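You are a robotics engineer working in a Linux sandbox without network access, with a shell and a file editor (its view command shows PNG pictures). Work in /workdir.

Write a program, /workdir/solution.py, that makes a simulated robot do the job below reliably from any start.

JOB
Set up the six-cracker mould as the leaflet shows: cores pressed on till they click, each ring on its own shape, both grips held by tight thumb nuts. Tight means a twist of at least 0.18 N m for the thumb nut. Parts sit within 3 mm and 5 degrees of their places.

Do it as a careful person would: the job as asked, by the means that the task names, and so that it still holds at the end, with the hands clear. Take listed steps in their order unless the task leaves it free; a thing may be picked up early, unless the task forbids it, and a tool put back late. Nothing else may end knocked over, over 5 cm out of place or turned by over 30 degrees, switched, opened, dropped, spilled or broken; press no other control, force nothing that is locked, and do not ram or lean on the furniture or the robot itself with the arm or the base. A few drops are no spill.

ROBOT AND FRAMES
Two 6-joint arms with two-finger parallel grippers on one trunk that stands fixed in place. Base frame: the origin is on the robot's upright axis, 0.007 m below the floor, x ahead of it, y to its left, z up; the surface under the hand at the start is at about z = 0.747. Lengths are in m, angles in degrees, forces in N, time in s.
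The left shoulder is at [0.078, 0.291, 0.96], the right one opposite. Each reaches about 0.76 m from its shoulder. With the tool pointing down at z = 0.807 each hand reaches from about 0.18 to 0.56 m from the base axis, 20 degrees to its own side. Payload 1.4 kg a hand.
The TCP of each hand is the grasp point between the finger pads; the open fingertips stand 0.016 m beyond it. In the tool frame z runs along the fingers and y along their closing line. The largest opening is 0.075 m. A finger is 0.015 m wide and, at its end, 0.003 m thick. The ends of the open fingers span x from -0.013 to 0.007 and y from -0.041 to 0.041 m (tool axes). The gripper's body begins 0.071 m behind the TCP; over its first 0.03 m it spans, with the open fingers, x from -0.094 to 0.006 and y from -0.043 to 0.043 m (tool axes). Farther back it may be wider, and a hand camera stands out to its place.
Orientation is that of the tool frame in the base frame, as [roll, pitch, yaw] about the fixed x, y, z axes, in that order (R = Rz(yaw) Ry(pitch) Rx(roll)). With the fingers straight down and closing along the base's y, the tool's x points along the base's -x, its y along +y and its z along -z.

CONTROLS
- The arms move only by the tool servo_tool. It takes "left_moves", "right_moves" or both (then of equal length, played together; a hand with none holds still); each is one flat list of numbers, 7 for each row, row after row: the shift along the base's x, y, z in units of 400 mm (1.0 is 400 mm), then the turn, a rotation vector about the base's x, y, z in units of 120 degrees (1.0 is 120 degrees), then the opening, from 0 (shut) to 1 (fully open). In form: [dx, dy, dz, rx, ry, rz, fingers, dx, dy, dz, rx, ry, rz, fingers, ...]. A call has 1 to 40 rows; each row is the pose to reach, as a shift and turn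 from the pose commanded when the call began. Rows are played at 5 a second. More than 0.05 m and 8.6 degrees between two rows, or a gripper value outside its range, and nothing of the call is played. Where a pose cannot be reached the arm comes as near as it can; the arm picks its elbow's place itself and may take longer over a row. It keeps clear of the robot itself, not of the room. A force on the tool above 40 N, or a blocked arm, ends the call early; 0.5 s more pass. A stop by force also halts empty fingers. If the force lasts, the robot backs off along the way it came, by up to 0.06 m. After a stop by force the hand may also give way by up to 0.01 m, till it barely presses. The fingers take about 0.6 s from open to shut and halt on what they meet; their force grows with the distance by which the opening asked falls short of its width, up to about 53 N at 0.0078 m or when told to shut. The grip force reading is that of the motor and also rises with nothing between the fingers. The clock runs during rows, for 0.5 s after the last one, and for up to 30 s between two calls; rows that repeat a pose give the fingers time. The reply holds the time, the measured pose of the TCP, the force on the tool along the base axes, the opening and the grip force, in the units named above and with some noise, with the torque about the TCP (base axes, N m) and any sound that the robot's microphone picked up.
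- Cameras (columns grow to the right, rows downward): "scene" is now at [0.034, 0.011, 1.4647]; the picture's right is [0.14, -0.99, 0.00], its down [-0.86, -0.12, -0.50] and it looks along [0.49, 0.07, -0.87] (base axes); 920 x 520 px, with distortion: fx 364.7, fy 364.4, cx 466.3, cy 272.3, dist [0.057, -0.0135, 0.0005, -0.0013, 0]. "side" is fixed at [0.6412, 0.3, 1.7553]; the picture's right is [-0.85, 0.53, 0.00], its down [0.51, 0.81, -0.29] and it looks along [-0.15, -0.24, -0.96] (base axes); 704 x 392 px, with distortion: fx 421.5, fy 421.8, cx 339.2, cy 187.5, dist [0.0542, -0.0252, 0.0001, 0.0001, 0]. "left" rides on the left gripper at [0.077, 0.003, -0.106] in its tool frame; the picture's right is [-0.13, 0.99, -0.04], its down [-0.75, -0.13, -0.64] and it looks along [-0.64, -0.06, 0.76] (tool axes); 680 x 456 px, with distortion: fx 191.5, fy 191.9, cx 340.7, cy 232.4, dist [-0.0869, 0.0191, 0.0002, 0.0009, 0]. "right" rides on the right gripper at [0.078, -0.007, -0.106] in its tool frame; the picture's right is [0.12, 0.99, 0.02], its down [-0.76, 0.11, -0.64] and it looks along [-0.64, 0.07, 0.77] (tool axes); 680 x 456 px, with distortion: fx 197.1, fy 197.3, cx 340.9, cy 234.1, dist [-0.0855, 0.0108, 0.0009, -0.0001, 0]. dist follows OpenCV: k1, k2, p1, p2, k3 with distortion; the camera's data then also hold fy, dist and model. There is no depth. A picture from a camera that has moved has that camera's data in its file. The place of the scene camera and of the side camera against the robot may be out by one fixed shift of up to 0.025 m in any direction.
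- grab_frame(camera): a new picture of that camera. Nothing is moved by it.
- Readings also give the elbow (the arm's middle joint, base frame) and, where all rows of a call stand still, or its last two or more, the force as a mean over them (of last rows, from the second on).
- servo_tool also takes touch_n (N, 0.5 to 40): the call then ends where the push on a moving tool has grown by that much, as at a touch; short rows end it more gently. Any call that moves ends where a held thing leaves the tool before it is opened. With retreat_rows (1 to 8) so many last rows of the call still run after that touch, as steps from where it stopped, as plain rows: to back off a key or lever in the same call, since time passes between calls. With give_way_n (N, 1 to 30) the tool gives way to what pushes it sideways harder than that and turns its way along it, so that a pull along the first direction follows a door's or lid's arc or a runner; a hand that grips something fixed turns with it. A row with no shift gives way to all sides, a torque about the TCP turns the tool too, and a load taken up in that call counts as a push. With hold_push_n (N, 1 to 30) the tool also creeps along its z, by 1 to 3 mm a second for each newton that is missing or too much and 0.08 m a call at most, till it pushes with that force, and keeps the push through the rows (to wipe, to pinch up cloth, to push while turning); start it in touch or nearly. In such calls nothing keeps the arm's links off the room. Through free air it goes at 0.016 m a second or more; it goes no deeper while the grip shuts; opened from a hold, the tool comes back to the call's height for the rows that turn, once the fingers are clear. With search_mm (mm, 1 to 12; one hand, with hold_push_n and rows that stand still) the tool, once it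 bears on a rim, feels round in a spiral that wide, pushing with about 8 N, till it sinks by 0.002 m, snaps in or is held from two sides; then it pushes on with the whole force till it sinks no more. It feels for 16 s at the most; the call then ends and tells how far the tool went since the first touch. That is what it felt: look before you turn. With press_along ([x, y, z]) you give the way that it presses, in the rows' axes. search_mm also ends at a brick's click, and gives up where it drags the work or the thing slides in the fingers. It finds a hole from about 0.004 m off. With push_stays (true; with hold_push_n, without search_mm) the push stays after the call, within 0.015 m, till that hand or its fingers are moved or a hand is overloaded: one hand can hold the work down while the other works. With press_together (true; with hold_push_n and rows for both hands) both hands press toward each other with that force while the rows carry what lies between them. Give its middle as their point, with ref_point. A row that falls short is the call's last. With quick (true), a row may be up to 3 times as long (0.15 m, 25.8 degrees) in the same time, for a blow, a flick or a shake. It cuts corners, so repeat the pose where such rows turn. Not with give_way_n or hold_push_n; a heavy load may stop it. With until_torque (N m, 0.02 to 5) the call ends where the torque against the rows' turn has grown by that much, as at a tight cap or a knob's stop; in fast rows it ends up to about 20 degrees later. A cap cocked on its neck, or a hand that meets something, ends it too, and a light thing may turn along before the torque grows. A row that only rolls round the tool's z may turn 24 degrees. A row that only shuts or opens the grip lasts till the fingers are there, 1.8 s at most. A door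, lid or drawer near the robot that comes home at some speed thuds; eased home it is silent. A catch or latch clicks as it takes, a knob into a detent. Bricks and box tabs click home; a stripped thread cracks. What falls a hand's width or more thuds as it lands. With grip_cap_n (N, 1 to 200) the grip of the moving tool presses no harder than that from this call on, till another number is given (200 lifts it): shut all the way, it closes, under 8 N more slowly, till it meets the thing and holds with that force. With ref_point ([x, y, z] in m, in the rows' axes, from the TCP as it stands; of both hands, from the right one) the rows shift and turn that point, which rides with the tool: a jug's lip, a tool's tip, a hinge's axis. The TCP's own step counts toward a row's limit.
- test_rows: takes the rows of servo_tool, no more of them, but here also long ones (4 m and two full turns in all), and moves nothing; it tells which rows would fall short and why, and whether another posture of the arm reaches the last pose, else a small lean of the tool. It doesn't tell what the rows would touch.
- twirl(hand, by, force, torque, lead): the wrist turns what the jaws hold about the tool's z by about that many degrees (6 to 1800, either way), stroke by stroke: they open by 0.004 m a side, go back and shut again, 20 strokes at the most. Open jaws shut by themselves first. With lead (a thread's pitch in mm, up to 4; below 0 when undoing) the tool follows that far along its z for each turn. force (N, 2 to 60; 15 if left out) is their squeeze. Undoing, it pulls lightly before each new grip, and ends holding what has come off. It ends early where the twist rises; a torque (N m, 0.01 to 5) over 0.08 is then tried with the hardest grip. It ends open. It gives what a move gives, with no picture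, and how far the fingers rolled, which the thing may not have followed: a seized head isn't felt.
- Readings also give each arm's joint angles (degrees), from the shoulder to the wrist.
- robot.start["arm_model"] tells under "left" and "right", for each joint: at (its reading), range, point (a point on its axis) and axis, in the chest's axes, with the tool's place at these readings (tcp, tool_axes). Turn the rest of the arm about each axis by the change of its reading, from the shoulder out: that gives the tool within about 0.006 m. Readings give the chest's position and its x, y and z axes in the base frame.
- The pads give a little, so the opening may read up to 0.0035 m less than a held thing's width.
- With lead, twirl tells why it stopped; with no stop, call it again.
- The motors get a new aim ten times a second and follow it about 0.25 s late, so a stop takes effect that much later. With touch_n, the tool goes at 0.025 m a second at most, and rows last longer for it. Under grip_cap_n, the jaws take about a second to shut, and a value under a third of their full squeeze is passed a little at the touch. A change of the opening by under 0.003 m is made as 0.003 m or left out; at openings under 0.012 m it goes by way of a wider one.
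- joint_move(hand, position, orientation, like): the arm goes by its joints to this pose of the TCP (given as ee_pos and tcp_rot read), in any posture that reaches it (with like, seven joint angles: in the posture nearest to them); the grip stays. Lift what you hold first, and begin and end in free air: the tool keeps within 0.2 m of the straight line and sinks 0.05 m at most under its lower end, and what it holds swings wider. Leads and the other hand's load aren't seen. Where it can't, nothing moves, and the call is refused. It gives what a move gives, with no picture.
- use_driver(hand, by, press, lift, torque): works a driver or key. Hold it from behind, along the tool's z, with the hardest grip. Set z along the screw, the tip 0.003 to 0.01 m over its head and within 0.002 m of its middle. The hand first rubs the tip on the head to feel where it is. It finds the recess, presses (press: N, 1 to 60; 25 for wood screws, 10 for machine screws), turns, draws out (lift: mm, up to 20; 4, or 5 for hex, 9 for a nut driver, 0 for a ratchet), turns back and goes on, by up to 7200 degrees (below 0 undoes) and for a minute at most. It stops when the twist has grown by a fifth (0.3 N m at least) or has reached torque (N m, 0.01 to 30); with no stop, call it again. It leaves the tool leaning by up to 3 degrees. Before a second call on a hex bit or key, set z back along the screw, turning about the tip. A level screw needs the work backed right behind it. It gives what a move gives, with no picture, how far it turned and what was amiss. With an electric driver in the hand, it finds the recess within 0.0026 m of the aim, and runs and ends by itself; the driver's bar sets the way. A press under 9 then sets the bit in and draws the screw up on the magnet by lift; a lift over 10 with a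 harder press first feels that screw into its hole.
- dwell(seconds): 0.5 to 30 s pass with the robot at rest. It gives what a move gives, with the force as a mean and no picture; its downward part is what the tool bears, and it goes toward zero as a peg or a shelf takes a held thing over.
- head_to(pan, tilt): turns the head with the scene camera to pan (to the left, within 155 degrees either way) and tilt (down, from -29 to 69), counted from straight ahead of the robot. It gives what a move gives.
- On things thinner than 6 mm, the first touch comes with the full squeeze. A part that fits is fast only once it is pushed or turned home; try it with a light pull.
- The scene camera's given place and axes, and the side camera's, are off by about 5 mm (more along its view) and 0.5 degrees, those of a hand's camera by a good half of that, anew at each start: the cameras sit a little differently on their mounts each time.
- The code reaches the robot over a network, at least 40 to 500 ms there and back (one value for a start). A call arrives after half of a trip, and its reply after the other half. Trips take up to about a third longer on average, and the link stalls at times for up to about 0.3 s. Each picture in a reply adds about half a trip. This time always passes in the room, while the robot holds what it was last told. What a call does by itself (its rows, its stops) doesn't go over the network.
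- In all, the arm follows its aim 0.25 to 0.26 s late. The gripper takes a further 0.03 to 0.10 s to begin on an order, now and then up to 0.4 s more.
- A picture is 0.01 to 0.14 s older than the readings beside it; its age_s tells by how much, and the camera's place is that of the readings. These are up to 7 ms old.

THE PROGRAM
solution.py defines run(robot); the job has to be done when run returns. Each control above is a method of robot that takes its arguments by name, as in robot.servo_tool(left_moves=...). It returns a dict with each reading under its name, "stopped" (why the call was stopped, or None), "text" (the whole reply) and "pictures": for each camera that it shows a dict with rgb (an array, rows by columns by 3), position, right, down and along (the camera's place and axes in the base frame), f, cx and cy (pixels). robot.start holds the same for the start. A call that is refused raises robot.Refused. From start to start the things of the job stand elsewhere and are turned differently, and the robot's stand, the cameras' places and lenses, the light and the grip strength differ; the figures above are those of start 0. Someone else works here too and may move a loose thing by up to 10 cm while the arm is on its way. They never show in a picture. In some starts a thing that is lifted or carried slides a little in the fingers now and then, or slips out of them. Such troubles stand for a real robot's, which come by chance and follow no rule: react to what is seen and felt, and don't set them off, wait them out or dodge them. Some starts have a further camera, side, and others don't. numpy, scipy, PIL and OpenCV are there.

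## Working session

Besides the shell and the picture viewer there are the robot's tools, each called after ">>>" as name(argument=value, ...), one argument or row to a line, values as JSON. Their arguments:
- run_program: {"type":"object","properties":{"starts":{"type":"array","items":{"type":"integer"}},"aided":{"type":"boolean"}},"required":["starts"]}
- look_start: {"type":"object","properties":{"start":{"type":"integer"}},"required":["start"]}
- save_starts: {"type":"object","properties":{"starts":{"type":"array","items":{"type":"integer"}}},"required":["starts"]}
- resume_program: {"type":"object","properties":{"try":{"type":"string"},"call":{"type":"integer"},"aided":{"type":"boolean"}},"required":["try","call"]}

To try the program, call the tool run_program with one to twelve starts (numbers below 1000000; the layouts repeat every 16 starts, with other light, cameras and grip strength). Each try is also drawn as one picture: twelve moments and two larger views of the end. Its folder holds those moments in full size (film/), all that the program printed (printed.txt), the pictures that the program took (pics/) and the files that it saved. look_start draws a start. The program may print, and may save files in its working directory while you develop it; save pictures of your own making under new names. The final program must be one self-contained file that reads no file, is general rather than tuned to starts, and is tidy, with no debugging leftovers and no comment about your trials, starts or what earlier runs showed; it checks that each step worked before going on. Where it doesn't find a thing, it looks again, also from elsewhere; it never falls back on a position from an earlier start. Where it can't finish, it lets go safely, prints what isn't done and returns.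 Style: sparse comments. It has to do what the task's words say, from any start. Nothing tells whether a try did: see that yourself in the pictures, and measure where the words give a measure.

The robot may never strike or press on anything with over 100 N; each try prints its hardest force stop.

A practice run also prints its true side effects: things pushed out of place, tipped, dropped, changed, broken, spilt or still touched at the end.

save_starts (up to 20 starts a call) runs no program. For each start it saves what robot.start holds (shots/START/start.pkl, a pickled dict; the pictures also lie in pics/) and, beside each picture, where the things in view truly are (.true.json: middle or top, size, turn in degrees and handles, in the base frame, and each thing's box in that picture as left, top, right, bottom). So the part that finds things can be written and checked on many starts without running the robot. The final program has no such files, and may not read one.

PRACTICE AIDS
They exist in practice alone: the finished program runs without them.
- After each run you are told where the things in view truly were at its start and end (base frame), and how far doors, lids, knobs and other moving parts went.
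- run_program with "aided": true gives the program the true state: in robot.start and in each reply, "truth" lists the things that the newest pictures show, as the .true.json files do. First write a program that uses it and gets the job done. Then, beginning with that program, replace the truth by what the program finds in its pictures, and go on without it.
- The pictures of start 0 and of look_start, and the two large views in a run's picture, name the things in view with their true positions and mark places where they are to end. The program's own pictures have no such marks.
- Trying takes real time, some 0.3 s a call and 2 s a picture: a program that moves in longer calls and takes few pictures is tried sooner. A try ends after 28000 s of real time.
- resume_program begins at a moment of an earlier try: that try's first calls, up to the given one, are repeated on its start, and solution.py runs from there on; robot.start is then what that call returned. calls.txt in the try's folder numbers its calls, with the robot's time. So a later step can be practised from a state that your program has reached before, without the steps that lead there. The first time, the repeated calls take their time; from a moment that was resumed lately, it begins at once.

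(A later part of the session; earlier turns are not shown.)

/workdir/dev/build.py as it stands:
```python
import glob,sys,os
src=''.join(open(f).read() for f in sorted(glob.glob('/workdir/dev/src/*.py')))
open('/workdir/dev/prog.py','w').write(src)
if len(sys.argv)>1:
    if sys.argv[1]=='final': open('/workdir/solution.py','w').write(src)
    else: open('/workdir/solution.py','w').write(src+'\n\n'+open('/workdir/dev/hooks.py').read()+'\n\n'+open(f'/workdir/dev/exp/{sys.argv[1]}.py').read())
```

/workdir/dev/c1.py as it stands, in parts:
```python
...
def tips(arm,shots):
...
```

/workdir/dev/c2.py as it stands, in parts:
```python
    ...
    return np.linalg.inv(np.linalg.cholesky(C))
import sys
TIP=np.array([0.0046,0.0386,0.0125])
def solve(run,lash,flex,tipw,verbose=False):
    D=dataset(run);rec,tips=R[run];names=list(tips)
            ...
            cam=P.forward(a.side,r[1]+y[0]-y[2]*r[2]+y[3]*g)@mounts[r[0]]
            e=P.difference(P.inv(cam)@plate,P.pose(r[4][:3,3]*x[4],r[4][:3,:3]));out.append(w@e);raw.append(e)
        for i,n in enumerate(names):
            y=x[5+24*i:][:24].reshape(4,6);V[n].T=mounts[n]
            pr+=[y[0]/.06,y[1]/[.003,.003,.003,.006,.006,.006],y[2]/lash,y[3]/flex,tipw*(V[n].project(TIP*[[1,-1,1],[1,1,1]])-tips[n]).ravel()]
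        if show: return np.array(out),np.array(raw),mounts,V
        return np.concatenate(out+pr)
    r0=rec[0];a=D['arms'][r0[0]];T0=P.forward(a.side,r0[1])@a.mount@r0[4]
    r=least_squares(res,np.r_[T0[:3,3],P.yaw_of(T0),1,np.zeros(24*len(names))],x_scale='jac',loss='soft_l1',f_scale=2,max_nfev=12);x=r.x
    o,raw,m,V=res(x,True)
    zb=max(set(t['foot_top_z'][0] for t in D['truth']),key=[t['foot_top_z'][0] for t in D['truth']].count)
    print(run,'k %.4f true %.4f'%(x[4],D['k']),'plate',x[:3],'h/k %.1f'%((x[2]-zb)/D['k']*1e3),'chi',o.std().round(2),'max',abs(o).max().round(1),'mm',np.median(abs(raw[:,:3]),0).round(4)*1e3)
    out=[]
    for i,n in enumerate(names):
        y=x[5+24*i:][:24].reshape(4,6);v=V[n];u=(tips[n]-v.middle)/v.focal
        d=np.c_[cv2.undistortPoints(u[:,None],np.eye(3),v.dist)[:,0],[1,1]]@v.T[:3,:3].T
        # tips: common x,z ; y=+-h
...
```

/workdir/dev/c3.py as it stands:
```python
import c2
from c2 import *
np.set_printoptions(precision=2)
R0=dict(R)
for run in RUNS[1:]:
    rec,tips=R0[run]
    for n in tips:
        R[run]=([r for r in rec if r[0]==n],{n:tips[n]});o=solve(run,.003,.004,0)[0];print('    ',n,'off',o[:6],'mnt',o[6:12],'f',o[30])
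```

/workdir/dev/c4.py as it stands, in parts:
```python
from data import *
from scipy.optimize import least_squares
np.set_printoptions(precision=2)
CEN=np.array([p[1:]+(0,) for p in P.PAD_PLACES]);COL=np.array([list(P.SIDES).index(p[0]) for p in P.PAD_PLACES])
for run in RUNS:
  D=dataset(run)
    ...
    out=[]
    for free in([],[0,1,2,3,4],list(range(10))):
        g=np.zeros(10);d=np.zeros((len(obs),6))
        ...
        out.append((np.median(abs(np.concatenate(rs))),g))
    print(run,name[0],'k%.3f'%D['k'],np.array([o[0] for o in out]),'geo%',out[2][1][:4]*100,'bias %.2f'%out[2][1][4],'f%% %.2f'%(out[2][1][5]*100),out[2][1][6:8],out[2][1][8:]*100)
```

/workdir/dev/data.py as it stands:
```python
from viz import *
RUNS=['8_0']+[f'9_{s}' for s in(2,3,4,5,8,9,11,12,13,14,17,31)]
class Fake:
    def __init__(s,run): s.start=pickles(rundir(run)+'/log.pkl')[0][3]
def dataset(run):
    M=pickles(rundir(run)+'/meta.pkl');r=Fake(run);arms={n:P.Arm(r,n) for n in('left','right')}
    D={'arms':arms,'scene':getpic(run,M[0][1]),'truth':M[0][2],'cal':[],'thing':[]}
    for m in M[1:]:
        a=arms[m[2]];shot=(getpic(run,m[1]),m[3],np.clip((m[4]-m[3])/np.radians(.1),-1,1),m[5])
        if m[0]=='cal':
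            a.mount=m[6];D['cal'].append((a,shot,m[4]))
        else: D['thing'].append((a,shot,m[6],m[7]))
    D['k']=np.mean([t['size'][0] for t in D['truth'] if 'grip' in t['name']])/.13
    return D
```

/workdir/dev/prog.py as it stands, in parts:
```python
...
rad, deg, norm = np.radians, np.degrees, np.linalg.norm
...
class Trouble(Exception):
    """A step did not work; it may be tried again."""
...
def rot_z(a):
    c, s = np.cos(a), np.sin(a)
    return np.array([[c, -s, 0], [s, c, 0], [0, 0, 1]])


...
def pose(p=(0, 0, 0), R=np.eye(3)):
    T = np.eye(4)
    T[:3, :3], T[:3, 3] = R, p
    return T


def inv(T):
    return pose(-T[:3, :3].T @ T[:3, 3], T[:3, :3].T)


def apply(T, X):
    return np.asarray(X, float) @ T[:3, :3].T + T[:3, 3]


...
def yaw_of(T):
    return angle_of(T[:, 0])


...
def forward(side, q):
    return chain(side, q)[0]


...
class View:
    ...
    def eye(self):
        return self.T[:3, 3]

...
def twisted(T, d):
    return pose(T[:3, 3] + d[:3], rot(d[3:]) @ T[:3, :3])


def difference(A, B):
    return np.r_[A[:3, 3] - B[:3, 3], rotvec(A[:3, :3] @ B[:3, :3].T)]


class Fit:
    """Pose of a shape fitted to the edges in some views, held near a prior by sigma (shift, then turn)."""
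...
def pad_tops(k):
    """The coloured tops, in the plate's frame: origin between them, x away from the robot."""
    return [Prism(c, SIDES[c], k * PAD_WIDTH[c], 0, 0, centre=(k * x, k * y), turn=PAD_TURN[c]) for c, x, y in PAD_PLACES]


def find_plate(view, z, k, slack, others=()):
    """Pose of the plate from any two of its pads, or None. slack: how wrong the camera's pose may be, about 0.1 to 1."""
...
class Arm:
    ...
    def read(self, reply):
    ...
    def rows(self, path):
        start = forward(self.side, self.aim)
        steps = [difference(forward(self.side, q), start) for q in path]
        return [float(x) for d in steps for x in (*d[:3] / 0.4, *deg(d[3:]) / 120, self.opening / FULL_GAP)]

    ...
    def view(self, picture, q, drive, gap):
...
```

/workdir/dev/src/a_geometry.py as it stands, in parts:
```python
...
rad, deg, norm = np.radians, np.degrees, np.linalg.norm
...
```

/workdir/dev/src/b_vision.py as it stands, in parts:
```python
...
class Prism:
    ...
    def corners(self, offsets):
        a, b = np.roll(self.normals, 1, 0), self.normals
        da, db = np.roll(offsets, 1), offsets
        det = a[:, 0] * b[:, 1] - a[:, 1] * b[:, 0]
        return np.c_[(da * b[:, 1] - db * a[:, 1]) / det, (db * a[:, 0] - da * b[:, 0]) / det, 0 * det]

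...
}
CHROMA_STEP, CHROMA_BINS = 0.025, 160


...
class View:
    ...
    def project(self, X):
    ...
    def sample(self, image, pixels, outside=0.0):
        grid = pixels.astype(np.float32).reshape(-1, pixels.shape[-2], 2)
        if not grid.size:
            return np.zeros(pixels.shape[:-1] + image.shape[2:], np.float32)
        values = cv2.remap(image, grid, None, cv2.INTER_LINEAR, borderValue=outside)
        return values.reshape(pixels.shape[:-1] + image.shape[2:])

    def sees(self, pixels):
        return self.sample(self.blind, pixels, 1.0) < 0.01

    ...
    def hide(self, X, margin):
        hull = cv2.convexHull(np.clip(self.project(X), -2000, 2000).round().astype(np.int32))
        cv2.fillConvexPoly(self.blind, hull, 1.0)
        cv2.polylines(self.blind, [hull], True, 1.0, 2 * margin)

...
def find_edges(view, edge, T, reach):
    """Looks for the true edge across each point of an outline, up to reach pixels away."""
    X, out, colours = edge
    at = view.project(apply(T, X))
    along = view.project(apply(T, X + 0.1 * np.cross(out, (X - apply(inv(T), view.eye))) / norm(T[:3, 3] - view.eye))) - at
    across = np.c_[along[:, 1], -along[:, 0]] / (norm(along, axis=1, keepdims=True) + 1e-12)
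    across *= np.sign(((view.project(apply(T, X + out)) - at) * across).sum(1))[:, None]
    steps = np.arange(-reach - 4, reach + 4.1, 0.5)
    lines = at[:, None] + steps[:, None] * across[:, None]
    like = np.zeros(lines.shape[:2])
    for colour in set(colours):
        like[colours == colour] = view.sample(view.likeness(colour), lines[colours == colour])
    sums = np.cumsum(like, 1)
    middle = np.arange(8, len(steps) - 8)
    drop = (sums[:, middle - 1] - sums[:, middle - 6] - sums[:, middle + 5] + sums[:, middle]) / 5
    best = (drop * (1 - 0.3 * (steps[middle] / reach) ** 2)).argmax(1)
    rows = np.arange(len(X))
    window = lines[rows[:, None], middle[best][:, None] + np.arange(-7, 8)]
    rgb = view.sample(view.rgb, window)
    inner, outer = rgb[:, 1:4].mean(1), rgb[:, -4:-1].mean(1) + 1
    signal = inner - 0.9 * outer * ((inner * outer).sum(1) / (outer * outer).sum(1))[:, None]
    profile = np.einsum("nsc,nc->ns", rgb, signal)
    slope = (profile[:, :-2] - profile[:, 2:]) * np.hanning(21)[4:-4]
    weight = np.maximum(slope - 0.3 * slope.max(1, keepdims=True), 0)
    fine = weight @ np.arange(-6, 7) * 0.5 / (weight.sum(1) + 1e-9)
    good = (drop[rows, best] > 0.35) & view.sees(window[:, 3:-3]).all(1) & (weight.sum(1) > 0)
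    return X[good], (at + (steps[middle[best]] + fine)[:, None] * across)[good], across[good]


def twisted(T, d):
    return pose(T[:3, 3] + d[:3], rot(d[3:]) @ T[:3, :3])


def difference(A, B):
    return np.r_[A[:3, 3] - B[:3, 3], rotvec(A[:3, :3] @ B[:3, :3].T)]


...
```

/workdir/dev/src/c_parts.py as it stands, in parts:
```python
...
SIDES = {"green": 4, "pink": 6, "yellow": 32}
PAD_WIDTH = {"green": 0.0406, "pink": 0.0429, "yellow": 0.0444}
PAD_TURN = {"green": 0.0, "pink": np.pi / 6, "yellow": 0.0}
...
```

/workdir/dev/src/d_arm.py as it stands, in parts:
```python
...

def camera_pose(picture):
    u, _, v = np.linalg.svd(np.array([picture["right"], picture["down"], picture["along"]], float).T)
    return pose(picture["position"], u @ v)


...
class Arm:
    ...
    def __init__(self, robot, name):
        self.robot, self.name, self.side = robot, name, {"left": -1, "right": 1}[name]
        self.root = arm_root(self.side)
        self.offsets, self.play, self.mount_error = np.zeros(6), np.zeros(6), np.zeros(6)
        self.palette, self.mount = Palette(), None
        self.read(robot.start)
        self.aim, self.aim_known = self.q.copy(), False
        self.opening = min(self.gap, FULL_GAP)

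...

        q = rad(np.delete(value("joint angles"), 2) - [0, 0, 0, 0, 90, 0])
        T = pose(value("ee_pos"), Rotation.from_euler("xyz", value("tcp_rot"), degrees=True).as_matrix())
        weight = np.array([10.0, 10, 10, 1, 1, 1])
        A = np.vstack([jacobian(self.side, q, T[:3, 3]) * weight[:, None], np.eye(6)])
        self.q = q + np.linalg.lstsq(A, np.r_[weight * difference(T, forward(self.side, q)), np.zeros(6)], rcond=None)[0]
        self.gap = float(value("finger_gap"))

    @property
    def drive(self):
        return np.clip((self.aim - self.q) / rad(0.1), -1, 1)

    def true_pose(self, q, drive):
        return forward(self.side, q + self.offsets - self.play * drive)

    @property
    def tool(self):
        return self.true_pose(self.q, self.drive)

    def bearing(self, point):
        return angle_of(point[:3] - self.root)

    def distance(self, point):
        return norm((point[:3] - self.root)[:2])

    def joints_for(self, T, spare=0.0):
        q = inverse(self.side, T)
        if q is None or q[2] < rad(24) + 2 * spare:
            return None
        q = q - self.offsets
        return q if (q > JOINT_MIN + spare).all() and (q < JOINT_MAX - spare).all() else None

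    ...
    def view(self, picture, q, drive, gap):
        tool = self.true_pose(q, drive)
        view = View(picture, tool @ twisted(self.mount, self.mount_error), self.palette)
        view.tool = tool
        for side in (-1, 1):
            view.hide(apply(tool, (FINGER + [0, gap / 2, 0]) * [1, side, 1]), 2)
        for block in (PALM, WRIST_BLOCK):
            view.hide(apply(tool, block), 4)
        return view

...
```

View /workdir/dev/t.png

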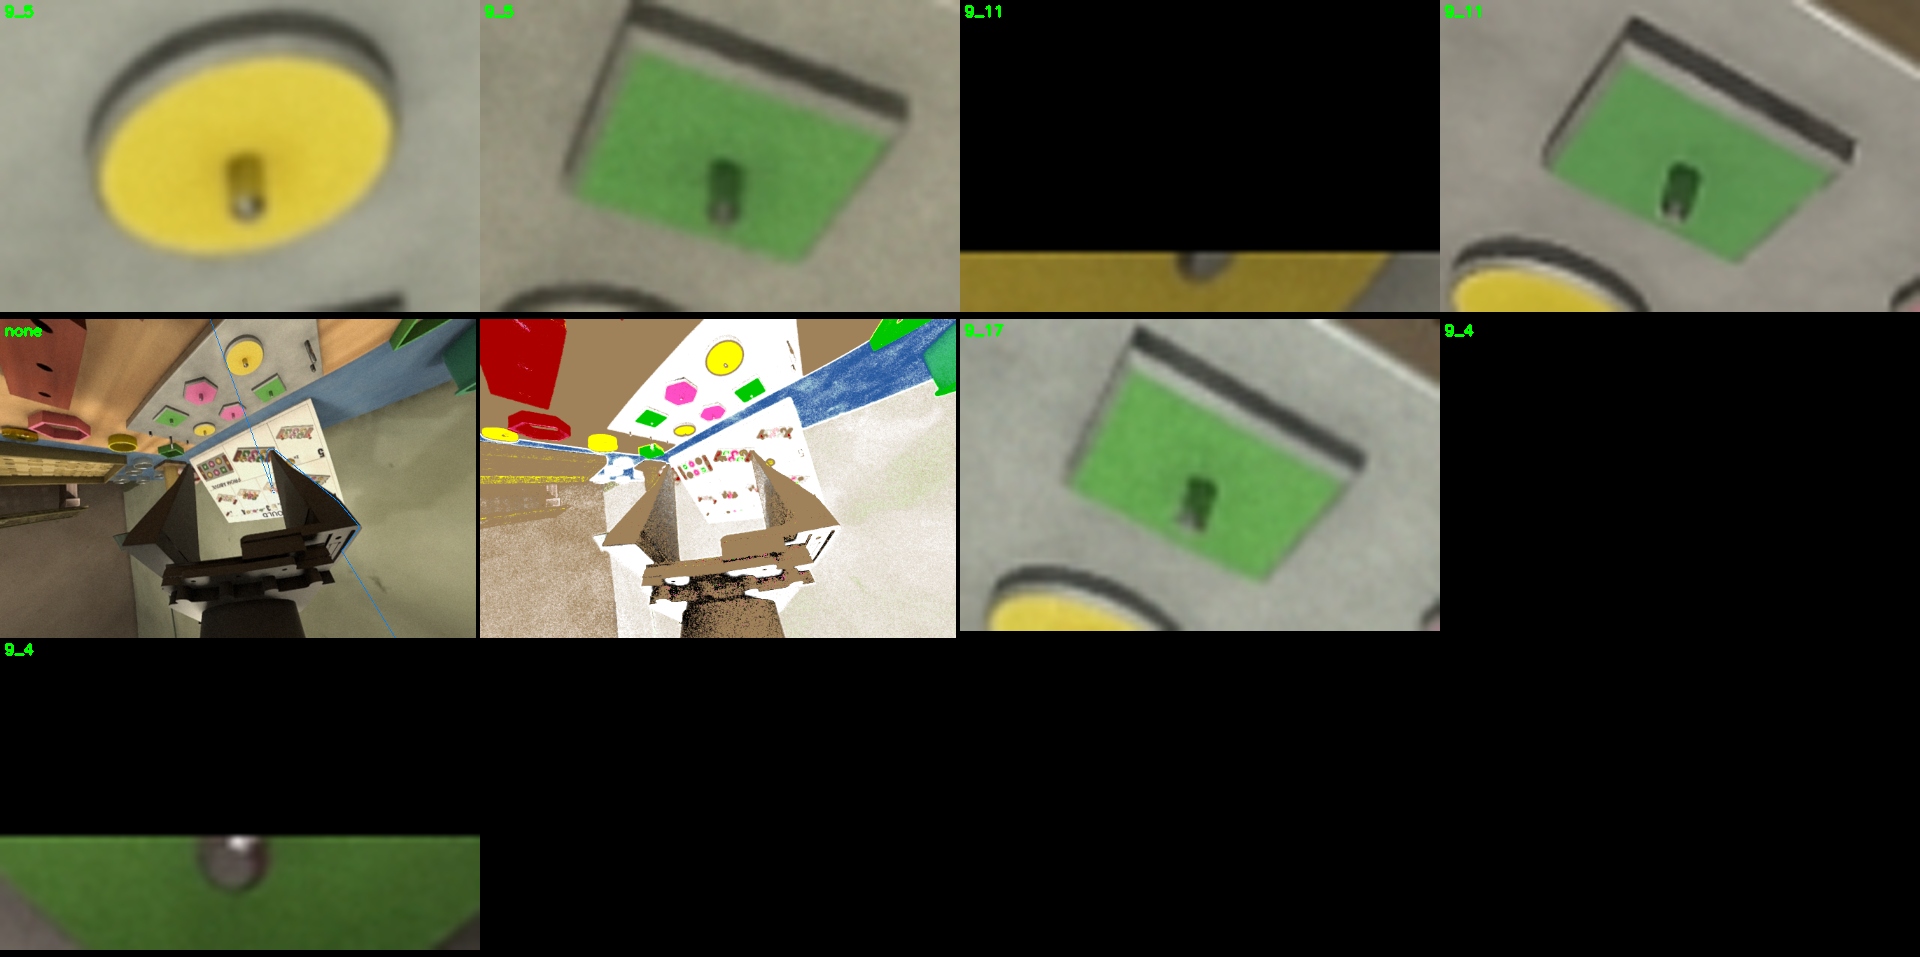

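```bash
cd /workdir; python3 - <<'E'
s=open('dev/src/b_vision.py').read()
a=s.index("    rows = np.arange(len(X))\n    window");b=s.index("def twisted")
s=s[:a]+'''    rows = np.arange(len(X))
    near = middle[best][:, None] + np.arange(-10, 11)
    window = lines[rows[:, None], near]
    rgb = view.sample(view.rgb, window) ** GAMMA * 255 ** (1 - GAMMA)

    # The edge is placed by the part of the inner colour that shading of the outer one cannot produce.
    inner, outer = rgb[:, 4:7].mean(1), rgb[:, -6:-2].mean(1) + 1
    shade = outer / norm(outer, axis=1, keepdims=True)
    brighter = ((inner - outer) * shade).sum(1, keepdims=True) * shade
    hue = inner - outer - brighter
    signal = hue + brighter / (1 + (norm(hue, axis=1, keepdims=True) / 6) ** 4)
    slope = -gaussian_filter1d(np.einsum("nsc,nc->ns", rgb, signal), 1.6, order=1, mode="nearest")
    peak = slope[:, 6:-6].argmax(1) + 6
    before, top, after = (slope[rows, peak + i] for i in (-1, 0, 1))
    where = steps[near[rows, peak]] + 0.25 * (after - before) / np.maximum(2 * top - before - after, 1e-6)
    good = (drop[rows, best] > 0.35) & view.sees(window[:, 6:-6]).all(1) & (top >= np.maximum(before, after))
    return X[good], (at + where[:, None] * across)[good], across[good]


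'''+s[b:]
s=s.replace("np.arange(-reach - 4, reach + 4.1, 0.5)","np.arange(-reach - 5, reach + 5.1, 0.5)").replace("np.arange(8, len(steps) - 8)","np.arange(10, len(steps) - 10)")
s=s.replace("CHROMA_STEP, CHROMA_BINS = 0.025, 160","CHROMA_STEP, CHROMA_BINS = 0.025, 160\nGAMMA = 1.0")
s=s.replace('''        hull = cv2.convexHull(np.clip(self.project(X), -2000, 2000).round().astype(np.int32))
''','''        """Blinds the convex body with these corners."""
        between = np.linspace(X[:, None], X[None], 9).reshape(-1, 3)
        local = (between - self.eye) @ self.T[:3, :3]
        ahead = between[2.3 * local[:, 2] > norm(local[:, :2], axis=1)]
        if len(ahead) < 3:
            return
        hull = cv2.convexHull(self.project(ahead).round().astype(np.int32))
''')
open('dev/src/b_vision.py','w').write(s)
s=open('dev/src/a_geometry.py').read()
s=s.replace("from scipy.optimize","from scipy.ndimage import gaussian_filter1d\nfrom scipy.optimize")
open('dev/src/a_geometry.py','w').write(s)
s=open('dev/c4.py').read()
s=s.replace("for run in RUNS:","import sys\nP.GAMMA=float(sys.argv[1]);ALL=[]\nfor run in RUNS[::2]:").replace("list(range(10))","list(range(6))").replace("    print(run,","    ALL.append(np.r_[[o[0] for o in out],out[2][1][:4]*100,out[2][1][4],out[2][1][5]*100])\n    0 and print(run,")+"print(np.mean(ALL,0),'\\n',np.std(ALL,0))\n"
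open('dev/c4.py','w').write(s)
E
python3 dev/build.py; sed -i 's/precision=2/precision=3/' dev/c4.py; for g in 1 1.5 2.2; do python3 dev/c4.py $g; done
```

```text
[ 0.099  0.092  0.092  0.053  0.706  0.926  0.361 -0.065  0.392] 
 [0.015 0.012 0.013 0.15  0.319 0.377 0.438 0.033 0.367]
[ 0.091  0.082  0.083 -0.106  0.521 -0.527 -0.361  0.059  0.295] 
 [0.006 0.01  0.01  0.197 0.255 0.343 0.619 0.037 0.451]
[ 0.127  0.098  0.098 -0.291  0.702 -2.201 -1.401  0.18   0.21 ] 
 [0.006 0.008 0.007 0.291 0.438 0.537 0.95  0.05  0.658]
```

```bash
cd /workdir; sed -i 's/^GAMMA = 1.0/GAMMA = 1.3/' dev/src/b_vision.py; sed -i 's/"green": 0.0406/"green": 0.0408/' dev/src/c_parts.py; python3 dev/build.py; python3 dev/c1.py > /dev/null; python3 dev/c2.py
```

```text
8_0 k 0.9668 true 0.9615 plate [0.53 0.02 0.77] h/k 19.6 chi 0.86 max 2.4 mm [0.6 0.4 0.2]
9_2 k 1.0540 true 1.0538 plate [0.48 0.44 0.77] h/k 21.6 chi 0.8 max 3.1 mm [0.2 0.4 0.2]
9_3 k 0.9792 true 0.9231 plate [0.61 0.05 0.76] h/k 11.4 chi 3.78 max 11.9 mm [2.5 1.7 2.8]
9_4 k 0.9928 true 0.9846 plate [0.53 0.04 0.78] h/k 21.3 chi 1.19 max 4.8 mm [0.6 0.6 0.4]
9_5 k 0.9983 true 1.0077 plate [0.7  0.06 0.78] h/k 28.9 chi 1.04 max 3.4 mm [0.6 0.7 0.6]
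9_8 k 0.9954 true 0.9692 plate [ 0.67 -0.16  0.79] h/k 33.4 chi 3.01 max 11.5 mm [1.5 1.5 2.4]
9_9 k 1.0607 true 1.0615 plate [ 0.64 -0.02  0.76] h/k 22.0 chi 0.77 max 3.4 mm [0.4 0.3 0.3]
9_11 k 0.9580 true 0.9538 plate [0.63 0.15 0.77] h/k 19.1 chi 0.74 max 2.4 mm [0.7 0.6 0.3]
9_12 k 0.9745 true 0.9462 plate [ 0.65 -0.13  0.76] h/k 12.4 chi 1.81 max 7.5 mm [0.5 0.6 1.3]
9_13 k 1.0324 true 1.0385 plate [ 0.54 -0.27  0.79] h/k 33.8 chi 2.55 max 11.6 mm [0.6 0.9 0.5]
9_14 k 1.0050 true 1.0154 plate [0.66 0.09 0.77] h/k 29.6 chi 2.58 max 13.5 mm [1.3 1.  1.3]
9_17 k 0.9938 true 0.9692 plate [0.68 0.05 0.76] h/k 18.5 chi 2.54 max 10.7 mm [1.5 0.7 1.6]
9_31 k 1.0057 true 1.0077 plate [ 0.69 -0.01  0.78] h/k 20.3 chi 0.82 max 4.0 mm [0.7 0.4 0.5]
off [-0.21  0.05 -0.08  0.15  0.14 -0.65] [0.75 0.51 0.4  1.75 1.71 2.32]
mount [ 0.5  -0.09 -1.13  0.03 -0.16  0.04] [3.82 3.2  3.1  0.23 0.41 0.75]
lash [ 0.07 -0.03  0.01  0.01  0.05 -0.01] [0.07 0.07 0.07 0.06 0.12 0.09]
flex [-0.    0.    0.03  0.18  0.04 -0.  ] [0.   0.02 0.07 0.23 0.12 0.01]
tip [ 4.52 -0.31 15.32] [3.33 2.51 2.19]
campos [  81.2     1.08 -107.99  228.48] [ 3.21  9.2   2.14 31.21]
[  75.88  -12.8  -111.58  191.5 ] [  87.78   13.96 -104.94  360.5 ]
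```

```bash
cd /workdir; sed -i 's/max_nfev=12/max_nfev=60/' dev/c2.py; python3 dev/c2.py | head -13;  sed -i 's/RUNS\[1:\]/("9_3","9_8","9_13","9_14","9_17")/' dev/c3.py; python3 dev/c3.py
```

```text
8_0 k 0.9668 true 0.9615 plate [0.53 0.02 0.77] h/k 19.6 chi 0.86 max 2.4 mm [0.6 0.4 0.2]
9_2 k 1.0545 true 1.0538 plate [0.47 0.44 0.77] h/k 22.0 chi 0.8 max 3.3 mm [0.2 0.3 0.2]
9_3 k 0.9240 true 0.9231 plate [0.59 0.05 0.78] h/k 29.2 chi 0.68 max 3.3 mm [0.4 0.4 0.3]
9_4 k 0.9911 true 0.9846 plate [0.53 0.04 0.78] h/k 27.7 chi 0.91 max 4.4 mm [0.3 0.5 0.3]
9_5 k 1.0001 true 1.0077 plate [0.7  0.07 0.78] h/k 27.8 chi 0.77 max 2.3 mm [0.3 0.5 0.5]
9_8 k 0.9703 true 0.9692 plate [ 0.67 -0.13  0.77] h/k 22.3 chi 0.65 max 3.0 mm [0.3 0.4 0.4]
9_9 k 1.0607 true 1.0615 plate [ 0.64 -0.02  0.76] h/k 22.1 chi 0.77 max 3.4 mm [0.4 0.4 0.3]
9_11 k 0.9578 true 0.9538 plate [0.63 0.15 0.77] h/k 18.9 chi 0.72 max 2.3 mm [0.7 0.5 0.3]
9_12 k 0.9520 true 0.9462 plate [ 0.64 -0.12  0.77] h/k 24.1 chi 0.59 max 2.2 mm [0.3 0.3 0.5]
9_13 k 1.0419 true 1.0385 plate [ 0.55 -0.27  0.78] h/k 24.9 chi 0.76 max 2.7 mm [0.2 0.4 0.3]
9_14 k 1.0161 true 1.0154 plate [0.67 0.11 0.76] h/k 16.0 chi 0.92 max 4.7 mm [0.4 0.6 0.3]
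9_17 k 0.9701 true 0.9692 plate [0.67 0.04 0.76] h/k 17.5 chi 0.57 max 1.9 mm [0.4 0.2 0.2]
9_31 k 1.0045 true 1.0077 plate [ 0.69 -0.02  0.78] h/k 23.9 chi 0.72 max 3.5 mm [0.5 0.2 0.3]
9_3 k 0.9257 true 0.9231 plate [0.59 0.05 0.77] h/k 24.4 chi 0.65 max 2.2 mm [0.4 0.4 0.3]
     left off [ 0.    0.11 -0.55  1.84 -1.61 -0.98] mnt [-1.42 -2.44 -0.86  0.12 -0.32  0.07] f 248.8
9_3 k 0.9237 true 0.9231 plate [0.59 0.06 0.78] h/k 30.8 chi 0.66 max 3.3 mm [0.6 0.4 0.2]
     right off [-0.   -0.75 -0.45  3.95  1.2  -0.36] mnt [-1.89  2.42 -3.94  0.16 -0.24 -0.07] f 217.5
9_8 k 0.9682 true 0.9692 plate [ 0.65 -0.15  0.77] h/k 20.1 chi 0.67 max 2.9 mm [0.5 0.5 0.6]
     left off [-0.    0.88 -0.34  1.31 -0.67 -2.16] mnt [-1.78  0.74  1.6   0.05 -0.21 -0.  ] f 227.2
9_8 k 0.9725 true 0.9692 plate [ 0.68 -0.15  0.77] h/k 21.5 chi 0.6 max 2.0 mm [0.1 0.2 0.3]
     right off [ 0.    0.47 -0.73 -1.71  1.5   0.41] mnt [ 0.63  0.47 -2.26  0.32 -0.2  -0.01] f 214.1
9_13 k 1.0434 true 1.0385 plate [ 0.55 -0.27  0.78] h/k 22.3 chi 0.85 max 2.7 mm [0.3 0.6 0.3]
     left off [-0.    0.43 -0.18  1.95  0.65 -0.51] mnt [-0.1  -2.14 -0.53  0.03 -0.2   0.07] f 247.5
9_13 k 1.0431 true 1.0385 plate [ 0.55 -0.26  0.78] h/k 24.1 chi 0.63 max 1.8 mm [0.2 0.2 0.2]
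     right off [ 0.   -0.05 -0.12  2.24 -1.69 -2.49] mnt [-0.98 -0.19 -0.99  0.1  -0.42 -0.02] f 225.5
9_14 k 1.0165 true 1.0154 plate [0.66 0.09 0.76] h/k 19.6 chi 0.48 max 1.6 mm [0.2 0.2 0.1]
     left off [ 0.    0.54 -0.83 -0.45  1.24  5.1 ] mnt [ 4.24  0.6  -3.77  0.02 -0.34 -0.05] f 253.8
9_14 k 1.0162 true 1.0154 plate [0.67 0.1  0.75] h/k 8.2 chi 1.16 max 4.7 mm [0.6 1.1 0.7]
     right off [ 0.    0.49  2.51 -8.97 -1.07  1.55] mnt [ 1.69  1.06 -1.57  0.18 -0.06 -0.02] f 236.7
9_17 k 0.9696 true 0.9692 plate [0.67 0.05 0.76] h/k 20.2 chi 0.66 max 1.9 mm [0.5 0.2 0.3]
     left off [-0.    0.4  -0.33  0.02 -1.   -5.35] mnt [-4.59 -1.31  1.76 -0.43  0.06  0.07] f 212.8
9_17 k 0.9691 true 0.9692 plate [0.68 0.04 0.76] h/k 16.0 chi 0.45 max 1.0 mm [0.3 0.2 0.2]
     right off [-0.    1.06 -1.09  1.5   3.93 -2.34] mnt [ 0.97  0.13 -0.26 -0.05 -0.03 -0.03] f 217.0
```

```bash
cd /workdir; cat > dev/src/e_calib.py <<'E'


# ---------------------------------------------------------------- self-calibration on the plate

FINGER_TIP = np.array([0.0046, 0.0011, 0.0140])
ARM_SIGMA = np.r_[rad([1, 1, 1, 3, 3, 3]), [0.003] * 3, rad([0.35] * 3), rad([0.15, 0.02, 0.02, 0.05, 0.15, 0.1]),
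                  rad([0.001, 0.02, 0.05, 0.25, 0.15, 0.001])]


def finger_tips(gap):
    return (FINGER_TIP + [0, gap / 2, 0]) * [[1, -1, 1], [1, 1, 1]]


def find_finger_tips(views, gap):
    """Pixels of the two open finger tips: they are what stays dark in all the views."""
    view, found = views[0], []
    for tip, root in zip(finger_tips(gap), finger_tips(gap + 0.008) - [0.004, 0, 0.033]):
        a, b = view.project(apply(view.tool, [tip, root]))
        unit = (a - b) / norm(a - b) * view.focal[0] / 200
        along, across = np.arange(-22, 16, 0.2), np.arange(-20, 20, 0.2)
        grid = a + along[:, None, None] * unit + across[:, None] * [-unit[1], unit[0]]
        patch = np.percentile([v.sample(v.rgb, grid)[..., 1] for v in views], 70, axis=0)
        dark = patch < (np.percentile(patch[:40], 15) + np.median(patch[-50:])) / 2
        labels = cv2.connectedComponents(dark.astype(np.uint8))[1]
        finger = labels == np.bincount(labels[0], dark[0], 2).argmax()
        end = np.nonzero(finger.any(1))[0].max()
        if not 15 <= end < len(along) - 5:
            return None
        found.append(grid[end, int(round(np.nonzero(finger[end - 15:end + 1])[1].mean()))])
    return np.array(found)


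class Sighting:
    """The plate as a hand's camera saw it, and the joint readings at that time."""

    def __init__(self, arm, shot, view, fit, k):
        self.arm, self.q, self.drive = arm, shot[1], shot[2]
        self.seen = inv(view.T) @ fit.T
        self.seen[:3, 3] /= k
        axes = np.kron(np.eye(2), view.T[:3, :3])
        lever = np.eye(6)
        lever[:3, 3:] = -np.cross(np.eye(3), self.seen[:3, 3])
        spread = np.linalg.inv(6 * axes.T @ fit.information @ axes + 1e-3 * np.eye(6))
        self.weight = np.linalg.inv(np.linalg.cholesky(spread + lever @ np.diag([5e-4] * 3 + [2e-3] * 3) ** 2 @ lever.T))

    def miss(self, plate, k):
        camera = self.arm.true_pose(self.q, self.drive) @ self.arm.camera_mount
        return self.weight @ difference(inv(camera) @ plate, pose(k * self.seen[:3, 3], self.seen[:3, :3]))


def calibrate(sightings, tips, plate):
    """Fits the errors of the arms and their cameras; returns the plate's pose and the scale of the parts."""
    arms = list({s.arm: None for s in sightings})

    def misses(x, arm):
        arm.errors = x[5:].reshape(len(arms), -1)[arms.index(arm)]
        rows = [s.miss(pose(x[:3], rot_z(x[3])), x[4]) for s in sightings if s.arm is arm]
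        if arm in tips:
            lens, gap, pixels = tips[arm]
            rows.append((lens.project(apply(lens.T @ inv(arm.camera_mount), finger_tips(gap))) - pixels).ravel() / 0.5)
        return np.concatenate(rows)

    x = np.r_[plate[:3, 3], yaw_of(plate), 1.0, np.zeros(len(ARM_SIGMA) * len(arms))]
    mean, stiffness = x.copy(), np.diag(np.r_[[0.1] * 5, np.tile(ARM_SIGMA, len(arms))] ** -2.0)
    for softness in (1000, 30, 8, 3, 3, 3):
        A, b = stiffness.copy(), stiffness @ (x - mean)
        for i, arm in enumerate(arms):
            own = np.r_[:5, 5 + i * len(ARM_SIGMA) + np.arange(len(ARM_SIGMA))]
            miss = misses(x, arm)
            J = np.stack([misses(x + 1e-6 * d, arm) - miss for d in np.eye(len(x))[own]], 1) / 1e-6
            weight = 1 / (1 + (miss / softness) ** 2)
            A[np.ix_(own, own)] += J.T @ (J * weight[:, None])
            b[own] += J.T @ (weight * miss)
        x = x - np.linalg.solve(A, b)
    if max(np.median(abs(misses(x, arm))) for arm in arms) > 2:
        raise Trouble("the hands' cameras disagree with the joints")
    return pose(x[:3], rot_z(x[3])), x[4]
E
python3 - <<'E'
s=open('/workdir/dev/src/d_arm.py').read()
s=s.replace("self.offsets, self.play, self.mount_error = np.zeros(6), np.zeros(6), np.zeros(6)","self.errors = np.zeros(24)")
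s=s.replace("""    def true_pose(self, q, drive):
        return forward(self.side, q + self.offsets - self.play * drive)
""","""    @property
    def camera_mount(self):
        return twisted(self.mount, self.errors[6:12])

    def joint_error(self, q, drive):
        \"\"\"True angles minus readings: offsets, backlash and bending under the arm's weight.\"\"\"
        offset, _, backlash, bending = self.errors.reshape(4, 6)
        return offset - backlash * drive + bending * weight_torques(self.side, q)

    def true_pose(self, q, drive):
        return forward(self.side, q + self.joint_error(q, drive))
""")
s=s.replace("tool @ twisted(self.mount, self.mount_error)","tool @ self.camera_mount").replace("q = q - self.offsets","q = q - self.joint_error(q, 0)")
s=s.replace("def camera_pose(",'''def weight_torques(side, q):
    """Rough torque of gravity on the pitching joints and the wrist."""
    upper, fore, hand = q[1], q[1] + q[2], q[1] + q[2] + q[3]
    wrist = 1.3 * np.sin(hand) - 0.07 * np.cos(hand)
    elbow = wrist + 4.1 * np.sin(fore - 0.24)
    return np.array([0, elbow + 7 * np.sin(upper), elbow, wrist, 0.5 * np.sin(q[4]) * np.cos(np.pi - hand) * -1, 0])


def camera_pose(''')
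open('/workdir/dev/src/d_arm.py','w').write(s)
E
cat > dev/c6.py <<'E'
from data import *
import time
np.set_printoptions(precision=2)
def calib(D,usetips=True):
    S=[];tips={}
    for a in D['arms'].values():
        sh=[s for b,s,_ in D['cal'] if b is a];vs=[a.view(*s) for s in sh]
        if not sh: continue
        u=P.find_finger_tips(vs,sh[0][3]);tips[a]=(vs[0],sh[0][3],u)
        for s,v in zip(sh,vs):
            f=P.find_plate(v,0.775,1,1)
            if f: S.append(P.Sighting(a,s,v,P.Fit([v],P.pad_tops(1),f.T,[1]*6,reaches=(2,2)),1));T=f.T
    plate,k=P.calibrate(S,tips if usetips else {},T)
    return plate,k,S,tips
if __name__=='__main__':
  for use in(False,True):
    O=[];out={}
    for run in RUNS:
        D=dataset(run);t=time.time();plate,k,S,tips=calib(D,use)
        zb=max(set(t['foot_top_z'][0] for t in D['truth']),key=[t['foot_top_z'][0] for t in D['truth']].count)
        m=np.array([s.miss(plate,k) for s in S])
        if use: print(run,len(S),'k %.4f true %.4f'%(k,D['k']),'h/k %.1f'%((plate[2,3]-zb)/D['k']*1e3),'chi',m.std().round(2),abs(m).max().round(1),round(time.time()-t,1))
        out[run]=(plate,k,{n:a.errors for n,a in D['arms'].items()})
        for a,(v,gap,u) in tips.items():
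            v.T=a.camera_mount;d=np.c_[cv2.undistortPoints(((u-v.middle)/v.focal)[:,None],np.eye(3),v.dist)[:,0],[1,1]]@v.T[:3,:3].T
            A=np.zeros((6,4));A[:3,0]=d[0];A[3:,1]=d[1];A[[0,3],2]=-1;A[[2,5],3]=-1;h=gap/2+P.FINGER_TIP[1]
            s=np.linalg.lstsq(A,np.r_[[0,-h,0]-v.eye,[0,h,0]-v.eye],rcond=None)[0];mid=v.eye+(d[0]*s[0]+d[1]*s[1])/2
            y=a.errors.reshape(4,6);O.append(np.r_[np.degrees(y[0]),y[1,:3]*1e3,np.degrees(y[1,3:]),np.degrees(y[2]),np.degrees(y[3]),mid*1e3])
    O=np.array(O)
    for nm,a,b in(('off',0,6),('mount',6,12),('lash',12,18),('flex',18,24),('tip',24,27)): print(nm,O[:,a:b].mean(0),O[:,a:b].std(0))
  pickle.dump(out,open('dev/c6.pkl','wb'))
E
python3 dev/build.py; python3 dev/c6.py
```

```text
off [-0.18  0.18  0.04  0.09  0.06 -0.78] [1.15 0.33 0.45 2.45 1.89 2.63]
mount [-0.1   0.17 -1.41  0.   -0.25 -0.01] [2.41 1.2  2.56 0.17 0.21 0.05]
lash [ 0.09 -0.    0.    0.    0.03  0.  ] [0.04 0.01 0.01 0.02 0.04 0.03]
flex [0.   0.01 0.01 0.22 0.   0.  ] [0.   0.01 0.01 0.1  0.02 0.  ]
tip [ 3.81  0.06 14.72] [0.78 0.5  0.81]
8_0 22 k 0.9672 true 0.9615 h/k 21.4 chi 0.79 2.4 2.7
9_2 12 k 1.0558 true 1.0538 h/k 22.8 chi 0.8 3.1 1.5
9_3 22 k 0.9257 true 0.9231 h/k 25.8 chi 0.65 2.4 2.5
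9_4 23 k 0.9918 true 0.9846 h/k 26.3 chi 0.96 4.2 2.7
9_5 23 k 1.0042 true 1.0077 h/k 24.9 chi 0.82 2.5 2.4
9_8 21 k 0.9730 true 0.9692 h/k 20.3 chi 0.62 2.2 2.1
9_9 23 k 1.0622 true 1.0615 h/k 22.4 chi 0.77 2.9 2.4
9_11 22 k 0.9591 true 0.9538 h/k 18.8 chi 0.73 2.2 2.3
9_12 22 k 0.9521 true 0.9462 h/k 22.6 chi 0.6 1.6 2.4
9_13 22 k 1.0439 true 1.0385 h/k 24.2 chi 0.78 2.8 2.4
9_14 23 k 1.0191 true 1.0154 h/k 16.5 chi 0.97 5.3 2.7
9_17 21 k 0.9722 true 0.9692 h/k 20.8 chi 0.6 1.9 2.1
9_31 21 k 1.0073 true 1.0077 h/k 24.2 chi 0.74 3.8 2.1
off [-0.18  0.2   0.14  0.    0.07 -0.81] [1.15 0.34 0.5  2.43 1.88 2.62]
mount [ 0.36  0.09 -1.68  0.   -0.24 -0.03] [2.35 1.36 2.64 0.17 0.21 0.12]
lash [ 0.09 -0.    0.    0.    0.04  0.  ] [0.04 0.01 0.01 0.02 0.04 0.03]
flex [ 0.    0.01  0.01  0.19 -0.    0.  ] [0.   0.01 0.01 0.1  0.02 0.  ]
tip [ 4.33  0.01 14.39] [0.25 0.06 0.37]
```

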